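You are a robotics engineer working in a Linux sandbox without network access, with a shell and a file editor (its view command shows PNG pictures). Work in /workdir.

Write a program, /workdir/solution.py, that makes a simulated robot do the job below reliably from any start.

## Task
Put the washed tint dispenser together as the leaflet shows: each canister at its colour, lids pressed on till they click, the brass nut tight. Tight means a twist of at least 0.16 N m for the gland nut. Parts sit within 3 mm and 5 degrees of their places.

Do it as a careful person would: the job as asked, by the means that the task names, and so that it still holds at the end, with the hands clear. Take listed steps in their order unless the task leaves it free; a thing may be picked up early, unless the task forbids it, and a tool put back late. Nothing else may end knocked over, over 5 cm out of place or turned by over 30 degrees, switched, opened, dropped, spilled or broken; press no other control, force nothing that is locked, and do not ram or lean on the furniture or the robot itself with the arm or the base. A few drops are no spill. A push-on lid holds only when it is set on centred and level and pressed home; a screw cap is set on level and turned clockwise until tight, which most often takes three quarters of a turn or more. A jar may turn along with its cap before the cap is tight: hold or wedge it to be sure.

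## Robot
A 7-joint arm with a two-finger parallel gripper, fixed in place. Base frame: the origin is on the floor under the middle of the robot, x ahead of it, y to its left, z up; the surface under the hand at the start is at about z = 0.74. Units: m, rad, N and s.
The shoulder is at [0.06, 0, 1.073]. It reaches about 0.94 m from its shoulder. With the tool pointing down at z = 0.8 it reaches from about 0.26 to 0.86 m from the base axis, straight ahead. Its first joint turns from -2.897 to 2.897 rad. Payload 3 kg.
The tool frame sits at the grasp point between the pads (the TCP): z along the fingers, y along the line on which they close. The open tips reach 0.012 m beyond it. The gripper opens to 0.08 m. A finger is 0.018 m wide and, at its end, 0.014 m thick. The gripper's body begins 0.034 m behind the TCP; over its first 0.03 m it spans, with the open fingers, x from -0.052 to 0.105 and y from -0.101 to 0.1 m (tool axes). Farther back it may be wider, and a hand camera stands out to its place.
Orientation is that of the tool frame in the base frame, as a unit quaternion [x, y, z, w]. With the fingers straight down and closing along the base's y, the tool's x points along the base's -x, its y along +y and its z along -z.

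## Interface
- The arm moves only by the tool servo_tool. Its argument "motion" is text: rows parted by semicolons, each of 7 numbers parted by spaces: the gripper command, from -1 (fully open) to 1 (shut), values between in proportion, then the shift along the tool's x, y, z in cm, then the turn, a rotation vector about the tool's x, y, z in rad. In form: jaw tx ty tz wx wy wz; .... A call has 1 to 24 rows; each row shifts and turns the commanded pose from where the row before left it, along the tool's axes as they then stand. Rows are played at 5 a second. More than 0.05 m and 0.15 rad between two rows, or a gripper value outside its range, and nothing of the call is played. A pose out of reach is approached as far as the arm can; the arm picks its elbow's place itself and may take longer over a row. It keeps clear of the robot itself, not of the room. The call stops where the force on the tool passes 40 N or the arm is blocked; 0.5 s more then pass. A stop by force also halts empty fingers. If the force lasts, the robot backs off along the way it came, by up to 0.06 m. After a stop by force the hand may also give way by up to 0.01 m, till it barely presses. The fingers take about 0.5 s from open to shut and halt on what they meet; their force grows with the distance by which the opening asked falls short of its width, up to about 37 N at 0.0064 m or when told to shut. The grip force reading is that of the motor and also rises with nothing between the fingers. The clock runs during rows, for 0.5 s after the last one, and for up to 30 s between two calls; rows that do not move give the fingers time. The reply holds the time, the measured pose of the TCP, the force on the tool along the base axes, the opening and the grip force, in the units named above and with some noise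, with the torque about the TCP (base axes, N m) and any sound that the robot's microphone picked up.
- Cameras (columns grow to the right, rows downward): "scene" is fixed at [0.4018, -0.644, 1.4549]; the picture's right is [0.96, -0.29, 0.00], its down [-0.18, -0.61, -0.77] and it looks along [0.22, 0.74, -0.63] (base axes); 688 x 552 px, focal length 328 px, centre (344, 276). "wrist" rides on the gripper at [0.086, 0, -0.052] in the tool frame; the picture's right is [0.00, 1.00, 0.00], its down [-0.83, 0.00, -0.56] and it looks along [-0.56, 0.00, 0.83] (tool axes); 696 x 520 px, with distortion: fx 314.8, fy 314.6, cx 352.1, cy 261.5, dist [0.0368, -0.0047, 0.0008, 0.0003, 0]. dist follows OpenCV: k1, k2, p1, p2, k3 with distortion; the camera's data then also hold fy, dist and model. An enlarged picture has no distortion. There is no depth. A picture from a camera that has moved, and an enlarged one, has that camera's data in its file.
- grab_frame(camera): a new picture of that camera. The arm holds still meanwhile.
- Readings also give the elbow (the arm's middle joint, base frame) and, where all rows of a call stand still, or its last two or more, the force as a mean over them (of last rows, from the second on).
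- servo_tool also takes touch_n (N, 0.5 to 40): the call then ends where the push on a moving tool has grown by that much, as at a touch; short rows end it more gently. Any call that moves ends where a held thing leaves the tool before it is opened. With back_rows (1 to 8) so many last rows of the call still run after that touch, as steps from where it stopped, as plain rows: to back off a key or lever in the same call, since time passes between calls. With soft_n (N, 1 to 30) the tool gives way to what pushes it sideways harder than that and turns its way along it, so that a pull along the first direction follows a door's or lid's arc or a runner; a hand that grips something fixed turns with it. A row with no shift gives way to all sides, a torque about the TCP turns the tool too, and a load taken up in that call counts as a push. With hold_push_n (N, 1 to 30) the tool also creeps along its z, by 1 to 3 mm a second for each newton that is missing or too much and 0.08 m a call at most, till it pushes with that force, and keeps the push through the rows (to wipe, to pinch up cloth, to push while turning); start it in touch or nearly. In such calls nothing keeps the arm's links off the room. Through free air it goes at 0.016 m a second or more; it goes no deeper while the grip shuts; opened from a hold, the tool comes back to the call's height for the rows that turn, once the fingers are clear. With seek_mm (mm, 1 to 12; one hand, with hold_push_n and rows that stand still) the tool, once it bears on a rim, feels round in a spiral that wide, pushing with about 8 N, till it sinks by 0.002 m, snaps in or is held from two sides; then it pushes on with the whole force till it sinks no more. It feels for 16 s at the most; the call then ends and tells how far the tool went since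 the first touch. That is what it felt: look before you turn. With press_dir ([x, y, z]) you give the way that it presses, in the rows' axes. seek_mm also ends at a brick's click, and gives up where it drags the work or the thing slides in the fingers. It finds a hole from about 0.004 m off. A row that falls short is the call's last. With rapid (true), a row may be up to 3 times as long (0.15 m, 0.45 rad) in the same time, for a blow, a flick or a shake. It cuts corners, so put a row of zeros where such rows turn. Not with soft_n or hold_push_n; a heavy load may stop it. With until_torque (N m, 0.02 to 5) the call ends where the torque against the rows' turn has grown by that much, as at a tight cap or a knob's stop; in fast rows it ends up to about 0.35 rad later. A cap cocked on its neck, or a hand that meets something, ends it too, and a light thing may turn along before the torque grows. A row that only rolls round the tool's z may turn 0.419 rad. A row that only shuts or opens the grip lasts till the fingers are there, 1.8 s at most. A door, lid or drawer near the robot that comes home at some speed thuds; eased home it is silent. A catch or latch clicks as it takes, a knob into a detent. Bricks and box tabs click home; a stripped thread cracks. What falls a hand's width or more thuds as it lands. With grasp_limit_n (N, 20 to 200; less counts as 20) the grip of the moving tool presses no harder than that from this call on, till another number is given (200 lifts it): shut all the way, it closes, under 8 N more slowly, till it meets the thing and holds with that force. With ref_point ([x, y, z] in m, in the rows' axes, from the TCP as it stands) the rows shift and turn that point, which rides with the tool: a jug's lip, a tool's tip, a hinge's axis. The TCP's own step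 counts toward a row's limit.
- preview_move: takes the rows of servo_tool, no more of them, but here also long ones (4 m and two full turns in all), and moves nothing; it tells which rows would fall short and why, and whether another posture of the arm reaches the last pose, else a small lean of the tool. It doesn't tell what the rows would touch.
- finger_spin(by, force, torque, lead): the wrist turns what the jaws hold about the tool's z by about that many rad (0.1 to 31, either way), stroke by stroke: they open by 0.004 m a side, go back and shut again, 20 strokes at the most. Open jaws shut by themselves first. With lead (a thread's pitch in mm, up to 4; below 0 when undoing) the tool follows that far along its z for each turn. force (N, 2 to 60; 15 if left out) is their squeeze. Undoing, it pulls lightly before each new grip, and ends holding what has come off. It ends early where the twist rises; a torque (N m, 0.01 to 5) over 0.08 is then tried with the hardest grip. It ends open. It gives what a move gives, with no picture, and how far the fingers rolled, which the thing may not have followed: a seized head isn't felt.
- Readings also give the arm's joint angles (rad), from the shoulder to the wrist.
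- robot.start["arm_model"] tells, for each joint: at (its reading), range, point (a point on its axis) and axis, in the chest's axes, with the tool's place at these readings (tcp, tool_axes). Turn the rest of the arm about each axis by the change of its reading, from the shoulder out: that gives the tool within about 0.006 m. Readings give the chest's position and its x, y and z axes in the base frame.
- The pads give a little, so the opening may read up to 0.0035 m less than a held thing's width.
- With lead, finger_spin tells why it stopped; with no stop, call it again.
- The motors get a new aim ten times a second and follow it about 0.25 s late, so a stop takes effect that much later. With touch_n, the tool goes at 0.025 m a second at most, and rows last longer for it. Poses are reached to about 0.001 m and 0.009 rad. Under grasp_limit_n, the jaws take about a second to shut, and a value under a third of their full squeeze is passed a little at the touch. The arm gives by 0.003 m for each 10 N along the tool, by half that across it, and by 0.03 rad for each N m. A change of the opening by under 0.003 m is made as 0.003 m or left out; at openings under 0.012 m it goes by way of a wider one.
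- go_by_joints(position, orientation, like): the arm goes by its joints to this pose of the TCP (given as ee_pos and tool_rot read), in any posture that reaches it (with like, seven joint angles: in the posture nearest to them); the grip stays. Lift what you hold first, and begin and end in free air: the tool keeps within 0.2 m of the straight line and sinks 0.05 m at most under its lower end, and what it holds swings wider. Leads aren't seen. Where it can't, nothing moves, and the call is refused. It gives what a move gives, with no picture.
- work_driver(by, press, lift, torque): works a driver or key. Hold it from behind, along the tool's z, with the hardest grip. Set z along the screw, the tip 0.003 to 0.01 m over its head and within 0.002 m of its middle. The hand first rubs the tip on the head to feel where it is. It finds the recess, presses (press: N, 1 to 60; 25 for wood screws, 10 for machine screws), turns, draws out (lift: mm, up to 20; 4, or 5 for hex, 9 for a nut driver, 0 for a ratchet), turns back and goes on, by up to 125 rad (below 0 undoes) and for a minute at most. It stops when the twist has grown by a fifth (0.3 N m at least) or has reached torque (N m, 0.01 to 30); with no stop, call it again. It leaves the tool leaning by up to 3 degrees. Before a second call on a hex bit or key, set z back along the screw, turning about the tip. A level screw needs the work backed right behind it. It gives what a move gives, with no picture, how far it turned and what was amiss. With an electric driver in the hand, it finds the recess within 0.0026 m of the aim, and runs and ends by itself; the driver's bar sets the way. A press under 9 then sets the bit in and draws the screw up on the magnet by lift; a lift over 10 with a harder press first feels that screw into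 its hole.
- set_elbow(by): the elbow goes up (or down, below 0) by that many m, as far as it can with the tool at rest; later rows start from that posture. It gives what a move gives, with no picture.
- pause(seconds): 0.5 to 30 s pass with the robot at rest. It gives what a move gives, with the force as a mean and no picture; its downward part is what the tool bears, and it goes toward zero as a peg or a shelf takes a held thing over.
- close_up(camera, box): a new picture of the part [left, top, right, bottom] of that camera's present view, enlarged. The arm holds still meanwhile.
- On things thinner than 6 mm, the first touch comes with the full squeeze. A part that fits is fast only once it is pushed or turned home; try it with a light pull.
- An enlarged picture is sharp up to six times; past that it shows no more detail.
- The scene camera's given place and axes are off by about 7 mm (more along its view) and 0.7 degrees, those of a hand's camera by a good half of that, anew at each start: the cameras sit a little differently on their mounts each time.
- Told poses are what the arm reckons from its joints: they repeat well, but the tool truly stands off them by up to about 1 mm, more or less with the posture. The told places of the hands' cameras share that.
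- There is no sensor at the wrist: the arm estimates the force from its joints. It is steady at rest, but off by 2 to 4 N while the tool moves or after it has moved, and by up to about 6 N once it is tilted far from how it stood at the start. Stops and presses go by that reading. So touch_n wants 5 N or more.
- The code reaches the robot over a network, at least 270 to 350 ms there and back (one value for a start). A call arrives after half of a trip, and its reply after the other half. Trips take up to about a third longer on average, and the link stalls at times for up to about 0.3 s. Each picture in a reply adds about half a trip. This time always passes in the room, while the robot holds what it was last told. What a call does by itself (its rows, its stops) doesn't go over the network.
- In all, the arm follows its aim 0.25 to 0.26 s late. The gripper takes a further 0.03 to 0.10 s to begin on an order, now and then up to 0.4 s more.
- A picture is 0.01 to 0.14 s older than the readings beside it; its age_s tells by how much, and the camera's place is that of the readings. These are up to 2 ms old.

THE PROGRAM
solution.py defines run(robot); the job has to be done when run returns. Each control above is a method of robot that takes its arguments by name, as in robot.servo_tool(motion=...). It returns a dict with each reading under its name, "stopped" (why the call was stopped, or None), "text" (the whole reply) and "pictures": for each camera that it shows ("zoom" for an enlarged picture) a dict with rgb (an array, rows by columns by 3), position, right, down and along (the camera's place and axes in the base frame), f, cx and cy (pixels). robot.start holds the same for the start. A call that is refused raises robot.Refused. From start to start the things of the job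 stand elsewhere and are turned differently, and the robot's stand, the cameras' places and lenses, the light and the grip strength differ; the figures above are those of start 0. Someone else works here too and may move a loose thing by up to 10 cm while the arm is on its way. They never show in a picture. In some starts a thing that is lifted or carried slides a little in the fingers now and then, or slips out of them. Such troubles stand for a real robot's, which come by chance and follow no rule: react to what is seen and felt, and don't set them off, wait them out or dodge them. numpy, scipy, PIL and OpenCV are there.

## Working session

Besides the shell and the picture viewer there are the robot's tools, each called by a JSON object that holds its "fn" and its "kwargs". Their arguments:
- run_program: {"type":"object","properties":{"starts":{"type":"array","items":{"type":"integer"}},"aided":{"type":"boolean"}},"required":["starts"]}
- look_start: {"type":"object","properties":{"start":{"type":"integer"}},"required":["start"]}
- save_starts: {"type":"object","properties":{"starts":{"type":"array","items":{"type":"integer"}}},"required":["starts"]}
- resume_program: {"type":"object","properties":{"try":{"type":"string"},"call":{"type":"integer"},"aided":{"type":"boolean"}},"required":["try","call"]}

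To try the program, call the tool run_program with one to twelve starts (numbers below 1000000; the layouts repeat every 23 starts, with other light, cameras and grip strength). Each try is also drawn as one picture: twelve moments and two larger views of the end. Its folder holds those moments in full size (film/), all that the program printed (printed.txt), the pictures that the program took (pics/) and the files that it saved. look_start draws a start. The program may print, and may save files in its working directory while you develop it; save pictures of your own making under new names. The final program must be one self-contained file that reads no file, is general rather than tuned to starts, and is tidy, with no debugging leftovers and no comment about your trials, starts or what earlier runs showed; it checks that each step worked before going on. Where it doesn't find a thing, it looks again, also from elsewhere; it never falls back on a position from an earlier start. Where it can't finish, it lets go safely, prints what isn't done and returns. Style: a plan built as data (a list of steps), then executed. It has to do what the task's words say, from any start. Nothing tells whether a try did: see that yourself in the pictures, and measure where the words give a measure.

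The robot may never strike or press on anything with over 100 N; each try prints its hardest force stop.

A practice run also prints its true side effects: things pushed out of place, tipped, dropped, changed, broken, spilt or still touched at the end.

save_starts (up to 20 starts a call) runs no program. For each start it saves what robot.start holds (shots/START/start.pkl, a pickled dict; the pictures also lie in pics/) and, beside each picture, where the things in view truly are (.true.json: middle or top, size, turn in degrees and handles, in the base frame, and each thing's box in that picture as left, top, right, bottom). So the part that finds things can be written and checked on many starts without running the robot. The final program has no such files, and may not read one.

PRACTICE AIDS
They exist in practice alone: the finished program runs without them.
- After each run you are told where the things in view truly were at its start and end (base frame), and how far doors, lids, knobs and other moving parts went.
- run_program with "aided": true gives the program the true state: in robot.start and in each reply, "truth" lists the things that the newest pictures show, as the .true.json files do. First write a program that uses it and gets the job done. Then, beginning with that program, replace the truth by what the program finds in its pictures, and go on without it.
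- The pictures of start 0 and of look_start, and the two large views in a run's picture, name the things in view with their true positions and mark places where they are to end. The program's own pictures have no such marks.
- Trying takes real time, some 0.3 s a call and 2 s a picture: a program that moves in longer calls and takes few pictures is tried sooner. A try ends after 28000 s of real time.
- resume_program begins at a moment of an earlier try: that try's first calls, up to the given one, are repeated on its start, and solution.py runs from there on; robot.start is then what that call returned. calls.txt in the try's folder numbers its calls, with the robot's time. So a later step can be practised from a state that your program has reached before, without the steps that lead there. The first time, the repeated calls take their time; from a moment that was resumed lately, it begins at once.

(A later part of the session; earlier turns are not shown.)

```bash
cd /workdir && ls && cat build.sh && cat src/a_base.py
```

```text
__pycache__
build.sh
dev
pics
runs
shots
solution.py
src
start0
#!/bin/sh
cd /workdir
if [ "$1" = final ]; then cat src/*.py | grep -v '^ *note(' > solution.py; else cat src/*.py dev/hooks.py > solution.py; fi
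python -m py_compile solution.py && wc -l solution.py
"""Assembles the tint dispenser: canisters, paddles, lids, plunger and gland nut.

All lengths are in metres and all places in the base frame, unless a name says otherwise.
"""
from dataclasses import dataclass, field, replace

import cv2
import numpy as np
from scipy.optimize import least_squares
from scipy.spatial.transform import Rotation

UP = np.array([0.0, 0.0, 1.0])
TABLE = 0.7405
DECK = TABLE + 0.045
TRAVEL = 1.03


class Trouble(Exception):
    """A step did not come out as it should."""


def heading(angle):
    return np.array([np.cos(angle), np.sin(angle), 0.0])


def wrapped(angle):
    return (angle + np.pi) % (2 * np.pi) - np.pi


def at_height(point, z):
    return np.array([point[0], point[1], z])


def apart(a, b):
    """Horizontal distance."""
    return np.hypot(a[0] - b[0], a[1] - b[1])


# ---------------------------------------------------------------- the arm

SHOULDER = np.array([0.06, 0.0, 1.073])
YAW_RANGE = np.radians([-105, 195])
FULL_OPENING = 0.08
STILL = [[0] * 6] * 2


def attitude(yaw, tilt):
    """Tool axes for fingers that point down, leaning by tilt towards the heading yaw."""
    ahead, left = heading(yaw), heading(yaw + np.pi / 2)
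    return np.c_[-np.cos(tilt) * ahead - np.sin(tilt) * UP, left, np.sin(tilt) * ahead - np.cos(tilt) * UP]


def azimuth(point):
    return np.arctan2(point[1], point[0] - SHOULDER[0])


def wrist_of(point, along):
    """The middle of the last joint, and the wrist centre, which stands off its axis towards the shoulder."""
    flange = point - 0.207 * along
    inward = np.cross(along, np.cross(SHOULDER - flange, along))
    return flange, flange + 0.088 * inward / np.linalg.norm(inward)


def in_reach(point, yaw, tilt, span=0.712):
    flange, wrist = wrist_of(point, attitude(yaw, tilt)[:, 2])
    return (0.27 < np.linalg.norm(wrist - SHOULDER) < span and apart(flange, SHOULDER) > 0.29
            and YAW_RANGE[0] < yaw - azimuth(point) < YAW_RANGE[1])


def drawn_in(point, yaw, tilt):
    """The nearest place in easy reach, on the line from the shoulder's foot through the point."""
    way = heading(azimuth(point))
    for shift in sorted(np.arange(-0.5, 0.3, 0.004), key=abs):
        if in_reach(point + shift * way, yaw, tilt, 0.7):
            return point + shift * way
    raise Trouble('a pose is out of reach')


class Arm:
    """Turns poses into rows, and keeps track of the commanded pose that the rows build on."""

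    def __init__(self, robot):
        self.robot = robot
        self.opening, self.heard = FULL_OPENING, ''
        self.read(robot.start)
        self.aim_here()

    def read(self, reply):
        self.reply = reply
        self.place = np.array(reply['ee_pos'])
        self.axes = Rotation.from_quat(reply['tool_rot']).as_matrix()
        self.width = reply['gripper_width']
        self.heard += str(reply.get('heard', ''))
        return reply

    def aim_here(self):
        self.aim, self.aim_axes = self.place.copy(), self.axes.copy()
        middle = azimuth(self.place) + YAW_RANGE.mean()
        self.yaw = middle + wrapped(np.arctan2(-self.axes[0, 1], self.axes[1, 1]) - middle)
        self.tilt = np.arcsin(-self.axes[2, 0])

    def play(self, rows, **guards):
        """Returns whether the rows ran to their end."""
        jaw = 1 - 2 * self.opening / FULL_OPENING
        for first in range(0, len(rows), 24):
            motion = '; '.join(' '.join(f'{v:.5f}' for v in (jaw, *row)) for row in rows[first:first + 24])
            reply = self.read(self.robot.servo_tool(motion=motion, **guards))
            if reply['stopped'] or any(key.startswith('out of reach') for key in reply):
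                self.aim_here()
                return False
        return True

    def rows_to(self, point, yaw, tilt, step, turn=0.13):
        swing = abs(yaw - self.yaw) + abs(tilt - self.tilt)
        count = int(max(np.linalg.norm(point - self.aim) / step, swing / turn)) + 1
        rows, shift = [], (point - self.aim) / count
        for share in np.arange(1, count + 1) / count:
            axes = attitude(self.yaw + share * (yaw - self.yaw), self.tilt + share * (tilt - self.tilt))
            rows.append([*(100 * shift @ self.aim_axes), *Rotation.from_matrix(self.aim_axes.T @ axes).as_rotvec()])
            self.aim_axes = axes
        self.aim, self.yaw, self.tilt = np.array(point), yaw, tilt
        return rows

    def run_through(self, poses, step):
        """Moves through free air, and takes its bearings anew where the commanded pose has crept off the reckoned one."""
        if not self.play([row for pose in poses for row in self.rows_to(*pose, step)]):
            raise Trouble(self.reply['stopped'] or 'a pose is out of reach')
        if np.linalg.norm(self.place - self.aim) > 0.0015 or abs(self.axes - self.aim_axes).max() > 0.012:
            self.aim_here()

    def move(self, point, yaw=None, tilt=None, step=0.025):
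        self.run_through([(point, self.yaw if yaw is None else yaw, self.tilt if tilt is None else tilt)], step)

    def rise(self, z):
        self.move(at_height(self.aim, max(z, self.aim[2])))

    def shift(self, way, step=0.02, **guards):
        """A fine move without turning. Returns whether it ran to its end."""
        return self.play(self.rows_to(self.aim + way, self.yaw, self.tilt, step) + STILL, **guards)

    def right_elbow(self):
        """Brings the elbow back over the line from shoulder to hand, for it wanders sideways on long moves."""
        joints = np.array(self.reply['joint angles'])
        if abs(joints[2]) < 0.35:
            return
        model, goal = self.robot.start['arm_model'], Rotation.from_matrix(self.aim_axes)

        def miss(angles):
            place, axes = np.array(model['tcp']), Rotation.from_matrix(np.transpose(model['tool_axes']))
            for angle, point, axis in zip((angles - model['at'])[::-1], model['point'][::-1], model['axis'][::-1]):
                turn = Rotation.from_rotvec(angle * np.array(axis))
                place, axes = point + turn.apply(place - point), turn * axes
            return np.r_[place + self.reply['chest position'] - self.aim, (axes * goal.inv()).as_rotvec(), angles[2]]

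        seed = [azimuth(self.aim), joints[1], 0, joints[3], 0, joints[5], azimuth(self.aim) - self.yaw]
        try:
            self.read(self.robot.go_by_joints(position=self.aim.tolist(), orientation=goal.as_quat().tolist(),
                                              like=least_squares(miss, seed).x.tolist()))
        except self.robot.Refused:
            self.read(self.robot.set_elbow(by=0.3))

    def travel(self, point, yaw, tilt, step=0.045):
        """A long move, kept within easy reach, with the elbow seen to on the way."""
        start, goal = np.r_[self.aim, self.yaw, self.tilt], np.r_[point, yaw, tilt]
        count = int(max(np.abs(goal - start)[3:].sum() / 0.12, np.linalg.norm(point - self.aim) / 0.04)) + 1
        for leg in np.array_split(np.linspace(start, goal, count + 1)[1:], count // 14 + 1):
            self.run_through([(drawn_in(pose[:3], *pose[3:]), *pose[3:]) for pose in leg], step)
            self.right_elbow()

    def sink(self, depth, step):
        """Goes straight down, and stops at a touch. Returns whether it got there."""
        return self.shift(-depth * UP, step, touch_n=6)

    def push(self, force, twist=0.0, **guards):
        """Presses straight down with a force, meanwhile turning about the vertical, and eases off again."""
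        rows = (self.rows_to(self.aim, self.yaw + twist, self.tilt, 1, 0.08) if twist else STILL) + STILL
        if self.play(rows, hold_push_n=force, press_dir=(-UP @ self.aim_axes).tolist(), **guards):
            self.shift(0.0003 * force * UP)
            self.aim_here()

    def grip(self, opening):
        self.opening = opening
        self.play(STILL)
        return self.width


# ---------------------------------------------------------------- pictures

CAMERA_PLACE = np.array([0.086, 0.0, -0.052])
CAMERA_SIGHT = np.array([-0.562, 0.0, 0.827])
CELL = 0.0015


class View:
    """A picture of the hand's camera, with the tool's pose and the jaws' width at that time."""

    def __init__(self, reply, mount):
        picture = reply['pictures']['wrist']
        self.image = np.sqrt(cv2.GaussianBlur(picture['rgb'].astype(np.float32), (0, 0), 0.8) + 8)
        left, _, right = np.linalg.svd(np.c_[picture['right'], picture['down'], picture['along']])
        self.told_axes, self.told_eye = left @ right, np.array(picture['position'])
        self.focal = np.array([picture['f'], picture.get('fy', picture['f'])])
        self.centre = np.array([picture['cx'], picture['cy']]) - 0.5
        self.size = np.array(self.image.shape[1::-1])
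        self.distortion = picture.get('dist', [0] * 5)
        self.tool, self.tool_axes = np.array(reply['ee_pos']), Rotation.from_quat(reply['tool_rot']).as_matrix()
        self.width, self.held = reply['gripper_width'], []
        self.remount(mount)

    def remount(self, mount):
        """Sets how the camera sits off its told pose: a shift and a turn in its own axes."""
        self.eye = self.told_eye + self.told_axes @ mount[:3]
        self.axes = self.told_axes @ Rotation.from_rotvec(mount[3:]).as_matrix()

    def project(self, points):
        local = (points - self.eye) @ self.axes
        depth = np.maximum(local[..., 2], 1e-3)
        x, y = np.clip(local[..., 0] / depth, -2, 2), np.clip(local[..., 1] / depth, -2, 2)
        k1, k2, p1, p2, k3 = self.distortion
        rr = x * x + y * y
        gain = 1 + rr * (k1 + rr * (k2 + rr * k3))
        bent = [x * gain + 2 * p1 * x * y + p2 * (rr + 2 * x * x), y * gain + p1 * (rr + 2 * y * y) + 2 * p2 * x * y]
        return np.stack(bent, -1) * self.focal + self.centre

    def sample(self, pixels):
        pixels = pixels.astype(np.float32)
        return cv2.remap(self.image, pixels[..., 0], pixels[..., 1], cv2.INTER_LINEAR, borderMode=cv2.BORDER_REPLICATE)

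    def inside(self, pixels):
        return ((pixels > 2) & (pixels < self.size - 3)).all(-1)


def grid(middle, half, z):
    steps = np.arange(-half, half, CELL)
    x, y = np.meshgrid(middle[0] + steps, middle[1] + steps, indexing='ij')
    return np.stack([x, y, np.full_like(x, z)], -1)


def ring_kernel(radius, width=0.7):
    half = int(radius / CELL + 3 * width) + 1
    x, y = np.mgrid[-half:half + 1, -half:half + 1]
    weight = np.exp(-0.5 * ((np.hypot(x, y) - radius / CELL) / width) ** 2)
    return weight / weight.sum(), np.exp(2j * np.arctan2(y, x))


def roundness(view, points, radii):
    """For each point of a level grid, how well edges trace circles of these radii round it (1 at best)."""
    pixels = view.project(points)
    flat = view.sample(pixels)
    slope = (cv2.Scharr(flat, -1, 0, 1) + 1j * cv2.Scharr(flat, -1, 1, 0)) / 32
    grain = (slope ** 2).sum(2) / ((abs(slope) ** 2).sum(2) + 0.15 ** 2) * view.inside(pixels)
    score = 0
    for radius in radii:
        weight, direction = ring_kernel(radius)
        score = score + sum(cv2.filter2D(part(grain).copy(), -1, weight * part(direction)) for part in (np.real, np.imag))
    return score / len(radii), flat


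HUES = {'red': (0.82, -0.41, -0.41), 'yellow': (0.49, 0.32, -0.81), 'blue': (-0.61, -0.16, 0.77)}
RING_ALONG = {'red': 0.075, 'yellow': 0.0, 'blue': -0.075}


def spot_dispenser(view, middle, half):
    """The best row of three coloured rings in a view: score (3 at best), middle ring's place, heading."""
    points = grid(middle, half, 0.8)
    score, flat = roundness(view, points, (0.0256, 0.030))
    tone = np.log(flat)
    contrast = cv2.filter2D(tone, -1, ring_kernel(0.028)[0]) - cv2.filter2D(tone, -1, ring_kernel(0.008, 3)[0])
    rings = {colour: cv2.dilate(score.clip(0, 1) * (contrast @ hue / 0.2).clip(0, 1), np.ones((3, 3)))
             for colour, hue in HUES.items()}
    found = []
    for angle in np.radians(np.arange(0, 360, 2)):
        total = sum(np.roll(rings[colour], np.rint(-along / CELL * heading(angle)[:2]).astype(int), (0, 1))
                    for colour, along in RING_ALONG.items())
        cell = np.unravel_index(total.argmax(), total.shape)
        found.append((total[cell], points[cell], angle))
    return max(found, key=lambda entry: entry[0])
```

```bash
cd /workdir && cat src/b_fit.py src/c_stereo.py
```

```text
# ---------------------------------------------------------------- fitting round things to pictures

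@dataclass(frozen=True)
class Shape:
    """A round thing on its foot: stacked drums (radius, bottom, top) and further circles (radius, height)."""
    drums: tuple
    circles: tuple = ()


def behind_drum(points, eye, radius, bottom, top):
    ray = eye - points
    ends = (np.array([[bottom + 2e-4], [top - 2e-4]]) - points[:, 2]) / (ray[:, 2] + 1e-9)
    enter, leave = ends.min(0).clip(0, 1), ends.max(0).clip(0, 1)
    nearest = (-(points * ray)[:, :2].sum(1) / (ray[:, :2] ** 2).sum(1)).clip(enter, leave)
    return (enter < leave) & (np.linalg.norm((points + nearest[:, None] * ray)[:, :2], axis=1) < radius - 1e-4)


def behind_fingers(view, points):
    eye, hidden = (view.eye - view.tool) @ view.tool_axes, False
    ray = (points - view.tool) @ view.tool_axes - eye + 1e-9
    for side in (-1, 1):
        for half, thick, front, back in ((0.0105, 0.017, 0.014, -0.012), (0.013, 0.03, -0.008, -0.06)):
            box = np.array([[-half, side * (view.width / 2 - 0.001), back], [half, side * (view.width / 2 + thick), front]])
            ends = (box[:, None] - eye) / ray
            hidden = hidden | (ends.min(0).max(1) < np.minimum(ends.max(0).min(1), 1))
    return hidden


def outline(view, shape, foot, axes, others=()):
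    """Points and tangents of the edges that a view should show of a shape, in the shape's own frame."""
    eye = (view.eye - foot) @ axes
    points, tangents = [], []
    for radius, z in {*shape.circles, *((radius, z) for radius, *ends in shape.drums for z in ends)}:
        turn = np.exp(2j * np.pi * np.linspace(0, 1, int(np.clip(3500 * radius, 16, 80)), endpoint=False))
        points.append(np.c_[radius * turn.real, radius * turn.imag, np.full(len(turn), z)])
        tangents.append(np.c_[-turn.imag, turn.real, np.zeros(len(turn))])
    for radius, bottom, top in shape.drums:
        heights = np.arange(bottom + 0.002, top - 0.001, 0.002)
        if np.hypot(*eye[:2]) > 1.5 * radius:
            for side in (-1, 1):
                angle = np.arctan2(eye[1], eye[0]) + side * np.arccos(radius / np.hypot(*eye[:2]))
                points.append(radius * heading(angle) + np.outer(heights, UP))
                tangents.append(np.tile(UP, (len(heights), 1)))
    points, tangents = np.vstack(points), np.vstack(tangents)
    placed = foot + points @ axes.T
    shown = view.inside(view.project(placed)) & ~behind_fingers(view, placed)
    for other, other_foot, other_axes in ((shape, foot, axes), *view.held, *others):
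        for drum in other.drums:
            shown &= ~behind_drum((placed - other_foot) @ other_axes, (view.eye - other_foot) @ other_axes, *drum)
    return points[shown], tangents[shown]


def find_edges(view, points, tangents, reach):
    """The strongest edge across each outline point: its pixel, its normal in metres per pixel, its weight."""
    pixels = view.project(points)
    along = view.project(points + 1e-4 * tangents) - pixels
    along /= np.linalg.norm(along, axis=1, keepdims=True) + 1e-12
    across = along[:, ::-1] * [1, -1]
    scale = view.focal[0] / ((points - view.eye) @ view.axes[:, 2])
    span = max(1.5, round(2 * reach * np.median(scale)) / 2)
    steps = np.arange(-span - 1, span + 1.1, 0.5)
    lines = pixels[:, None] + steps[:, None] * across[:, None]
    profile = sum(view.sample(lines + shift * along[:, None]) ** 2 for shift in (-1.5, 0, 1.5)) / 3
    slope = np.linalg.norm((profile[:, 2:] - profile[:, :-2]) / np.sqrt(4 * profile.mean(1, keepdims=True)), axis=2)
    peaks = (slope[:, 1:-1] >= slope[:, 2:]) & (slope[:, 1:-1] >= slope[:, :-2])
    best = (slope[:, 1:-1] * peaks * np.exp(-(steps[2:-2] / span) ** 2)).argmax(1)
    before, peak, after = (slope[np.arange(len(best)), best + k] for k in range(3))
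    offset = steps[best + 2] + (0.25 * (before - after) / np.minimum(before - 2 * peak + after, -1e-6)).clip(-0.5, 0.5)
    weight = ((peak - 0.08) / 0.3).clip(0, 1) * peaks.any(1)
    return pixels + offset[:, None] * across, across / scale[:, None], weight


def fit(views, model, guess, spread, reaches=(0.002, 0.001, 0.0006), others=()):
    """Adjusts the numbers of model(numbers, view) -> [(shape, foot, axes)] to the edges in the views.

    The spread tells how far each number may be from its guess. Also returns the share of the outline that was met.
    """
    guess, stiffness = np.array(guess, float), np.asarray(spread, float) ** -2.0
    numbers, share = guess.copy(), 0.0
    for reach in reaches:
        seen = []
        for view in views:
            for index, (shape, foot, axes) in enumerate(model(numbers, view)):
                points, tangents = outline(view, shape, foot, axes, others)
                if len(points) > 8:
                    seen.append((view, index, points, *find_edges(view, foot + points @ axes.T, tangents @ axes.T, reach)))
        if not seen:
            return guess, 0.0

        def misses(trial):
            poses = {view: model(trial, view) for view in views}
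            return np.concatenate([((view.project(poses[view][index][1] + points @ poses[view][index][2].T) - edge) * normal).sum(1)
                                   for view, index, points, edge, normal, _ in seen])

        weights = np.concatenate([entry[-1] for entry in seen])
        pixel = np.concatenate([np.linalg.norm(entry[-2], axis=1) for entry in seen])
        miss = misses(numbers)
        slopes = np.stack([(misses(numbers + step) - miss) / 1e-5 for step in 1e-5 * np.eye(len(numbers))], 1)
        for _ in range(5):
            trust = weights / (1 + (miss / np.maximum(reach / 4, pixel / 3)) ** 2) / (pixel ** 2 + 0.0004 ** 2)
            change = np.linalg.solve(slopes.T @ (trust[:, None] * slopes) + np.diag(stiffness),
                                     slopes.T @ (trust * miss) + stiffness * (numbers - guess))
            numbers, miss = numbers - change, miss - slopes @ change
        share = np.mean(np.sqrt(weights) * (abs(miss) < np.maximum(0.0004, 0.6 * pixel)))
    return numbers, share


EYE = np.eye(3)
RING_HEIGHT = 0.0135
RING = Shape((), ((0.030, RING_HEIGHT), (0.0256, RING_HEIGHT), (0.005, 0.0)))
BARREL = Shape(((0.0135, 0.04, 0.07),), ((0.0097, 0.07),))
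BARREL_ALONG = -0.150


def calibrate(views, centre, angle):
    """Finds the dispenser's place and heading together with the way the camera sits on the hand."""
    def model(numbers, view):
        view.remount(numbers[4:])
        row = [(RING, along) for along in RING_ALONG.values()] + [(BARREL, BARREL_ALONG)]
        return [(shape, numbers[:3] + along * heading(numbers[3]), EYE) for shape, along in row]

    def ring_pixels(view, middle, way):
        return view.project(middle + np.outer(list(RING_ALONG.values()), heading(way)))

    def misses(numbers):
        pulls = [(numbers - guess) / spread]
        for view, pixels in sightings:
            view.remount(numbers[4:])
            pulls.append((ring_pixels(view, numbers[:3] + RING_HEIGHT * UP, numbers[3]) - pixels).ravel() / 1.5)
        return np.concatenate(pulls)

    guess = np.array([*centre[:2], DECK, angle, *np.zeros(6)])
    spread = np.array([0.02, 0.02, 0.0007, 0.05, 0.004, 0.004, 0.008, 0.01, 0.01, 0.01])
    spots = [(view, *spot_dispenser(view, centre, 0.16)) for view in views]
    sightings = [(view, ring_pixels(view, middle, way)) for view, score, middle, way in spots if score > 1.5]
    rough = least_squares(misses, guess, x_scale=spread, loss='soft_l1').x
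    return fit(views, model, rough, spread, (0.002, 0.002, 0.0015, 0.001, 0.0006))


# ---------------------------------------------------------------- whatever else stands on the table

def fine_detail(view, columns):
    """The view's fine contrast, evened out and free of distortion, with a fourth layer that is 0 on fingers and known columns."""
    unknown = np.ones(view.size[::-1], np.float32)
    for middle, radius, top in columns:
        rims = [at_height(middle, z) + (radius + 0.004) * heading(angle) for z in (TABLE, top + 0.004) for angle in np.arange(0, 6, 0.5)]
        cv2.fillConvexPoly(unknown, cv2.convexHull(np.int32(view.project(np.array(rims)))), 0)
    detail = view.image - cv2.GaussianBlur(view.image, (0, 0), 4)
    detail /= np.sqrt(cv2.GaussianBlur((detail ** 2).sum(2), (0, 0), 4) + 0.12 ** 2)[..., None]
    lens = np.array([[view.focal[0], 0, view.centre[0]], [0, view.focal[1], view.centre[1]], [0, 0, 1]])
    rays = np.dstack([*np.meshgrid(*map(np.arange, view.size)), np.ones(view.size[::-1])]) @ np.linalg.inv(lens).T
    far = view.eye + rays @ view.axes.T
    pixels = view.project(far).astype(np.float32)
    valid = view.inside(pixels) & ~behind_fingers(view, far.reshape(-1, 3)).reshape(far.shape[:2]) & (far[..., 2] < view.eye[2] - 0.35)
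    layers = cv2.remap(np.dstack([detail * unknown[..., None], unknown]), pixels, None, cv2.INTER_LINEAR)
    return layers * valid[..., None], lens @ view.axes.T


def relief(views, columns, corner, cells, cell):
    """A height map by plane sweeping: places where the views' fine contrast agrees, and best so along their rays."""
    details = [fine_detail(view, columns) for view in views]
    levels, agreement = np.arange(TABLE, 0.96, 0.003), []
    bests = [np.zeros(view.size[::-1] // 2, np.float32) for view in views]
    for z in levels:
        planes = [to_pixel @ np.c_[[0, cell, 0], [cell, 0, 0], at_height(corner, z) - view.eye]
                  for view, (_, to_pixel) in zip(views, details)]
        total, power = 0, 0
        for (layers, _), plane in zip(details, planes):
            flat = cv2.warpPerspective(layers, plane, (cells, cells), flags=cv2.INTER_LINEAR | cv2.WARP_INVERSE_MAP)
            total, power = total + flat, power + flat * flat
        count, power = total[..., 3], power[..., :3].sum(2)
        shared = cv2.blur((total[..., :3] ** 2).sum(2) - power, (5, 5))
        agreement.append(shared / cv2.blur((np.maximum(count, 9) - 1) * (power + 0.5), (5, 5)))
        favoured = agreement[-1] * (1.7 if z == TABLE else 1)
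        for best, plane in zip(bests, planes):
            np.maximum(best, cv2.warpPerspective(favoured, np.diag([0.5, 0.5, 1]) @ plane, best.shape[::-1]), out=best)
    agreement = np.array(agreement)
    level, i, j = np.nonzero(agreement > 0.3)
    points, score = np.c_[corner[0] + cell * i, corner[1] + cell * j, levels[level]], agreement[level, i, j]
    wins, sights = 0, 0
    for view, (layers, to_pixel), best in zip(views, details, bests):
        rays = (points - view.eye) @ to_pixel.T
        column, row = (rays[:, :2] / np.maximum(rays[:, 2:], 1e-3)).clip(0, view.size - 1).astype(int).T
        valid = layers[row, column, 3]
        wins, sights = wins + valid * (score > 0.9 * best[row // 2, column // 2]), sights + valid
    heights = np.zeros((cells, cells), np.float32)
    sure = wins >= np.maximum(5, 0.7 * sights)
    np.maximum.at(heights, (i[sure], j[sure]), points[sure, 2])
    return heights
```

```bash
cd /workdir && cat src/d_parts.py src/e_bench.py
```

```text
# ---------------------------------------------------------------- the parts

@dataclass(frozen=True)
class Kind:
    name: str
    shape: Shape
    grips: tuple    # heights of the grasp point over the foot, the best first
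    width: float    # width at the grasp point
    mark: tuple     # a level face that shows from above: height over the table, radii, radius of its plain colour
    tint: tuple     # that face's red and blue against the deck's grey, and how far off they may be
    proof: float    # share of its outline that a picture has to show
    guide: Shape    # what it goes into or onto, standing on the deck
    mouth: float    # height of its foot over the deck where it begins to go in
    rest: float     # that height when it is in place
    stand: Shape = None

    @property
    def height(self):
        return max(z for *_, z in self.shape.drums + self.shape.circles)

    @property
    def floor(self):
        """Height of its foot before it is taken."""
        return TABLE + (0.005 if self.stand else 0.0)


CANISTER = Shape(((0.025, 0.0, 0.075),), ((0.022, 0.075),))
PADDLE = Shape(((0.021, 0.0, 0.003), (0.004, 0.046, 0.060), (0.0061, 0.060, 0.104)), ((0.0038, 0.108),))
LID = Shape(((0.0285, 0.0, 0.013),), ((0.0077, 0.013),))
PLUNGER = Shape(((0.009, 0.0, 0.014), (0.006, 0.014, 0.108)), ((0.004, 0.112),))
HOLDER = Shape(((0.024, 0.0, 0.030),), ((0.0106, 0.030),))
NUT = Shape(((0.0178, 0.0, 0.014),), ((0.007, 0.014),))
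CANISTER_TINTS = {'red': (0.40, -0.05, 0.22), 'yellow': (0.05, -0.50, 0.22), 'blue': (-0.09, 0.26, 0.16)}
KINDS = {kind.name: kind for kind in (
    *(Kind(f'{colour} canister', CANISTER, (0.062, 0.070), 0.050, (0.075, (0.025, 0.022), 0.0235), tint, 0.4, RING, 0.014, 0.0)
      for colour, tint in CANISTER_TINTS.items()),
    Kind('paddle', PADDLE, (0.092, 0.101), 0.0122, (0.003, (0.021,), 0.015), (-0.02, 0.02, 0.07), 0.5, CANISTER, 0.075, 0.005),
    Kind('lid', LID, (0.016,), 0.0565, (0.013, (0.0285, 0.0077), 0.018), (-0.03, 0.04, 0.07), 0.6, CANISTER, 0.113, 0.067),
    Kind('plunger', PLUNGER, (0.096, 0.104), 0.012, (0.030, (0.024, 0.0106), 0.017), (0.06, -0.13, 0.08), 0.55, BARREL, 0.070, 0.0, HOLDER),
    Kind('nut', NUT, (0.0165,), 0.035, (0.014, (0.0178, 0.007), 0.0125), (0.10, -0.48, 0.22), 0.55, BARREL, 0.112, 0.066))}


@dataclass(eq=False)
class Part:
    kind: Kind
    foot: np.ndarray
    seat: str = None
    doubt: int = 0

    def pieces(self):
        stand = [(self.kind.stand, at_height(self.foot, TABLE), EYE)] if self.kind.stand and not self.seat else []
        return [(self.kind.shape, self.foot, EYE), *stand]

    def columns(self):
        """Upright columns (middle, radius, top) that hold it all."""
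        blades = [(self.foot, 0.019, self.foot[2] + 0.046)] if self.kind.shape is PADDLE else []
        tip = (self.foot, 0.005, self.foot[2] + self.kind.height)
        return [*blades, tip, *((foot, radius, foot[2] + top) for shape, foot, _ in self.pieces() for radius, _, top in shape.drums)]


@dataclass
class Hold:
    """How a part sits in the fingers."""
    kind: Kind
    offset: np.ndarray    # from the grasp point to the part's foot: ahead, to the left and up when the part is upright
    tilt: float           # the tool's tilt at which the part is upright

    def pose(self, tool, tool_axes):
        axes = tool_axes @ attitude(0, self.tilt).T
        return self.kind.shape, tool + axes @ self.offset, axes

    def refitted(self, view, reaches=(0.002, 0.001, 0.0006)):
        """The hold as a view shows it, and the share of the outline that was met."""
        def hold(numbers):
            return Hold(self.kind, numbers[:3], numbers[3])

        numbers, share = fit([view], lambda numbers, _: [hold(numbers).pose(view.tool, view.tool_axes)],
                             [*self.offset, self.tilt], (0.002, 0.001, 0.002, 0.02), reaches)
        return hold(numbers), share

    def at_depth(self, depth):
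        """The same hold with the foot moved along the camera's line of sight, along which one picture tells least."""
        sight = self.offset - attitude(0, self.tilt) @ CAMERA_PLACE
        return replace(self, offset=self.offset + sight * (depth - self.offset[2]) / sight[2])


# ---------------------------------------------------------------- room for the hand

MAP_CELL = 0.002
MAP_CELLS = 560
MARGINS = np.arange(9) * MAP_CELL


def box_skin(low, high, spacing=0.005):
    """Points on the faces of a box."""
    axes = [np.linspace(a, b, int(abs(b - a) / spacing) + 2) for a, b in zip(low, high)]
    points = np.stack(np.meshgrid(*axes), -1).reshape(-1, 3)
    return points[((points == low) | (points == high)).any(1)]


def hand_points(opening):
    """The skin of the hand and its camera in the tool frame."""
    boxes = [((-0.019, -0.098, -0.04), (0.019, 0.098, -0.0345)), ((-0.052, -0.017, -0.08), (-0.029, 0.017, -0.045)),
             ((0.086, -0.016, -0.06), (0.102, 0.016, -0.049)), ((0.07, -0.016, -0.08), (0.11, 0.016, -0.061), 0.008),
             ((-0.022, -0.104, -0.09), (0.022, 0.104, -0.046), 0.012)]
    for side in (-1, 1):
        boxes += [((-0.009, side * opening / 2, 0.0), (0.009, side * (opening / 2 + 0.015), 0.012)),
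                  ((-0.0105, side * opening / 2, -0.016), (0.0105, side * (opening / 2 + 0.020), -0.008)),
                  ((-0.0105, side * opening / 2, -0.026), (0.0105, side * (opening / 2 + 0.026), -0.018))]
    neck = [0.05 * heading(angle) - back * UP for back in (0.1, 0.13, 0.16) for angle in np.arange(0, 2 * np.pi, 0.2)]
    return np.vstack([*(box_skin(*box) for box in boxes), neck])


WRIST_BALL = np.array([0.07 * (np.sin(low) * heading(angle) - np.cos(low) * UP)
                       for low in (0.15, 0.4, 0.7, 1.0, 1.3) for angle in np.arange(0, 2 * np.pi, 0.25)])


class Room:
    """A height map that tells how much room the hand has."""

    def __init__(self, heights, corner):
        self.corner = corner
        self.grown = np.dstack([cv2.dilate(heights, cv2.getStructuringElement(cv2.MORPH_ELLIPSE, (2 * k + 1,) * 2))
                                for k in range(len(MARGINS))])

    def gap(self, skin, point, yaw, tilt):
        """The least gap between hand and anything else at a pose, up to the widest margin; below 0 if out of the question."""
        if not in_reach(point, yaw, tilt):
            return -1.0
        axes = attitude(yaw, tilt)
        points = np.vstack([point + skin @ axes.T, wrist_of(point, axes[:, 2])[1] + WRIST_BALL])
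        if points[:, 2].min() < TABLE + 0.002:
            return -1.0
        i, j = np.rint((points[:, :2] - self.corner) / MAP_CELL).astype(int).clip(0, MAP_CELLS - 1).T
        near = points[:, 2] < self.grown[i, j, -1] + MARGINS[-1]
        return np.hypot(MARGINS, (points[near, 2:] - self.grown[i[near], j[near]]).clip(0)).min(initial=MARGINS[-1])


# ---------------------------------------------------------------- what is known of the table

SEATS = {**RING_ALONG, 'barrel': BARREL_ALONG}
DECK_ALONG, DECK_HALF_WIDTH = (-0.182, 0.108), 0.04
SPOUT_END = 0.063
CLOSE_VIEWS = ((-1.2, 0.0, 0.96), (0.0, 0.35, 0.97), (0.0, -0.35, 0.97), (1.2, 0.0, 0.96))    # turn, tilt, height
SURVEY = ([(along, 0.27, 0.0, -0.2) for along in np.linspace(-0.25, 0.3, 4)]                    # along, out, turn, tilt
          + [(along, 0.09, 0.0, -0.1) for along in np.linspace(0.36, -0.3, 7)]
          + [(along, -0.03, np.pi, -0.45) for along in np.linspace(-0.28, 0.38, 6)])


class Bench:
    """The dispenser, the parts and the other things on the table, as the hand's camera finds them."""

    def __init__(self, arm):
        self.arm, self.mount = arm, np.zeros(6)
        self.parts, self.fixed = [], []
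        self.origin = self.angle = self.grey = self.corner = self.clutter = None

    def spot(self, along, out=0.0, z=DECK):
        """A place by its distance along the row of rings and out in front of it."""
        return at_height(self.origin + along * heading(self.angle) + out * heading(self.angle + np.pi / 2), z)

    def along_and_out(self, point):
        return (point - self.origin) @ heading(self.angle), (point - self.origin) @ heading(self.angle + np.pi / 2)

    def look(self):
        readings = self.arm.read(self.arm.robot.pause(seconds=0.5))
        return View({**readings, **self.arm.robot.grab_frame(camera='wrist')}, self.mount)

    def look_from(self, point, turn, tilt):
        self.arm.travel(point, azimuth(point) + turn, tilt)
        return self.look()

    def look_at(self, point, turn, tilt, z):
        yaw = azimuth(point) + turn
        eye, sight = attitude(yaw, tilt) @ CAMERA_PLACE, attitude(yaw, tilt) @ CAMERA_SIGHT
        self.arm.travel(point - eye + sight * (z + eye[2] - point[2]) / sight[2], yaw, tilt)
        return self.look()

    def find_dispenser(self):
        for way in (None, 0.0, 0.7, -0.7, 1.3, -1.3):
            view = View(self.arm.robot.start, self.mount) if way is None else self.look_from(0.42 * heading(way) + 1.12 * UP, 0, 0)
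            _, centre, _ = spot_dispenser(view, (0.55, 0.1), 0.6)
            view = self.look_at(centre, 0, -0.1, 1.06)
            score, self.origin, self.angle = spot_dispenser(view, centre, 0.2)
            if score > 2:
                return view
        raise Trouble('the dispenser was not found')

    def survey(self):
        """Finds the dispenser, calibrates the camera on it, and maps the parts and whatever else stands about."""
        views = [self.find_dispenser()]
        views += [self.look_at(self.spot(-0.04), *pose) for pose in CLOSE_VIEWS]
        self.arm.travel(at_height(self.arm.aim, TRAVEL), self.arm.yaw, self.arm.tilt)
        views += [self.look_from(self.spot(along, out, 1.07), turn, tilt) for along, out, turn, tilt in SURVEY]
        self.digest(views)

    def digest(self, views):
        for _ in range(2):
            numbers, share = calibrate(views, self.origin, self.angle)
            self.origin, self.angle, self.mount = numbers[:3], numbers[3], numbers[4:]
            for view in views:
                view.remount(self.mount)
        if share < 0.4:
            raise Trouble('the dispenser does not look as it should')
        plain = np.array([[self.spot(along, out) for along in (-0.125, -0.115) for out in (-0.025, -0.01, 0.01, 0.025)]])
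        self.grey = np.median(np.vstack([np.log(view.sample(view.project(plain)))[0] for view in views[:5]]), 0)
        self.fixed = [(self.spot(along), 0.030, DECK + RING_HEIGHT) for along in RING_ALONG.values()]
        self.fixed += [(self.spot(BARREL_ALONG, out), 0.0045, DECK + 0.035) for out in np.linspace(0.015, SPOUT_END, 17)]
        self.fixed += [(self.spot(BARREL_ALONG), 0.0135, DECK + 0.07)]
        sighted = {(part.kind, *part.foot.round(2)): part for view in views for part in self.notice(view)}
        columns = [*self.fixed, *(column for part in sighted.values() for column in part.columns())]
        self.corner = self.origin[:2] - MAP_CELL * MAP_CELLS / 2
        heights = relief(views, columns, self.corner, MAP_CELLS, MAP_CELL)
        heights[(heights < TABLE + 0.008) | (heights < cv2.dilate(self.height_map(self.fixed), np.ones((7, 7))) + 0.02)] = 0
        heights = cv2.dilate(heights, np.ones((3, 3)))
        _, patch, sizes, _ = cv2.connectedComponentsWithStats(np.uint8(heights > 0))
        self.clutter = cv2.dilate(heights * (sizes[patch, cv2.CC_STAT_AREA] > 30), np.ones((3, 3)))

    def height_map(self, columns):
        """The deck and these columns as heights over the table's plan."""
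        def cell(point):
            return tuple(np.int32(np.rint(16 * (point[:2] - self.corner) / MAP_CELL))[::-1])

        heights = np.zeros((MAP_CELLS, MAP_CELLS), np.float32)
        corners = [self.spot(along, side * DECK_HALF_WIDTH) for along, side in zip(np.repeat(DECK_ALONG, 2), (-1, 1, 1, -1))]
        cv2.fillPoly(heights, [np.array([cell(corner) for corner in corners])], DECK, shift=4)
        for middle, radius, top in sorted(columns, key=lambda column: column[2]):
            cv2.circle(heights, cell(middle), int(16 * radius / MAP_CELL), float(top), -1, shift=4)
        return heights

    def room(self, without, seat=None):
        """The room for a hand that handles a part; at a seat, what stands in that seat is left out."""
        columns = [*self.fixed, *(column for part in self.parts if part is not without for column in part.columns())]
        heights = self.height_map([column for column in columns if seat is None or apart(column[0], seat) > 0.008])
        return Room(np.maximum(heights, self.clutter), self.corner)

    def way_out(self, part):
        """The level shift that takes a part out from under the spout."""
        along, out = self.along_and_out(part.foot)
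        away = part.foot - self.spot(BARREL_ALONG, min(out, SPOUT_END) - 0.002, part.foot[2])
        lack = max(radius for radius, *_ in part.kind.shape.drums) + 0.011 - np.linalg.norm(away)
        return away / np.linalg.norm(away) * max(lack, 0) * (out > 0)

    def screens(self, spot):
        """The known things that may hide one that stands at a spot."""
        return [piece for part in self.parts if 0.02 < apart(part.foot, spot) < 0.15 for piece in part.pieces()]

    def locate(self, views, kind, near, reaches=(0.002, 0.001, 0.0006)):
        """The place of a loose part near a point, and the share of its outline that was met."""
        numbers, share = fit(views, lambda numbers, _: Part(kind, at_height(numbers, kind.floor)).pieces(),
                             near[:2], (0.003, 0.003), reaches, self.screens(near))
        return at_height(numbers, kind.floor), share

    def notice(self, view):
        """Brings the list of loose parts up to date with a view. Returns the parts that it shows."""
        for part in self.parts:
            shown = outline(view, part.kind.shape, part.foot, EYE, self.screens(part.foot))[0]
            part.doubt += not part.seat and len(shown) > 60 and apart(part.foot, view.eye) < 0.16
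        middle, maps, found = view.eye + 0.2 * view.axes[:, 2], {}, []
        for kind in KINDS.values():
            z, radii, plain = kind.mark
            points = grid(middle, 0.24, TABLE + z)
            score = maps[kind.mark] = maps[kind.mark] if kind.mark in maps else roundness(view, points, radii)[0]
            for near in points[(score > 0.3) & (score == cv2.dilate(score, np.ones((15, 15))))]:
                along, out = self.along_and_out(near)
                if DECK_ALONG[0] < along < DECK_ALONG[1] and abs(out) < DECK_HALF_WIDTH:
                    continue
                face = near + plain * np.array([[heading(angle) for angle in np.arange(0, 2 * np.pi, 0.25)]])
                red, green, blue = np.median(np.log(view.sample(view.project(face)))[0], 0) - self.grey
                if np.hypot(red - green - kind.tint[0], blue - green - kind.tint[1]) < kind.tint[2]:
                    foot, share = self.locate([view], kind, near)
                    if share > kind.proof:
                        found.append((share, Part(kind, foot)))
        for _, part in sorted(found, key=lambda entry: entry[0]):
            self.parts = [other for other in self.parts if other.seat or apart(other.foot, part.foot) > 0.03] + [part]
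        self.parts = [part for part in self.parts if part.doubt < 2]
        return [part for _, part in found if part in self.parts]

    def search(self, kind):
        """Goes over the table again till a loose part of this kind shows."""
        for along, out, turn, tilt in SURVEY:
            if any(part.kind is kind for part in self.notice(self.look_from(self.spot(along, out, 1.07), turn, tilt))):
                return
        raise Trouble('it was not found')
```

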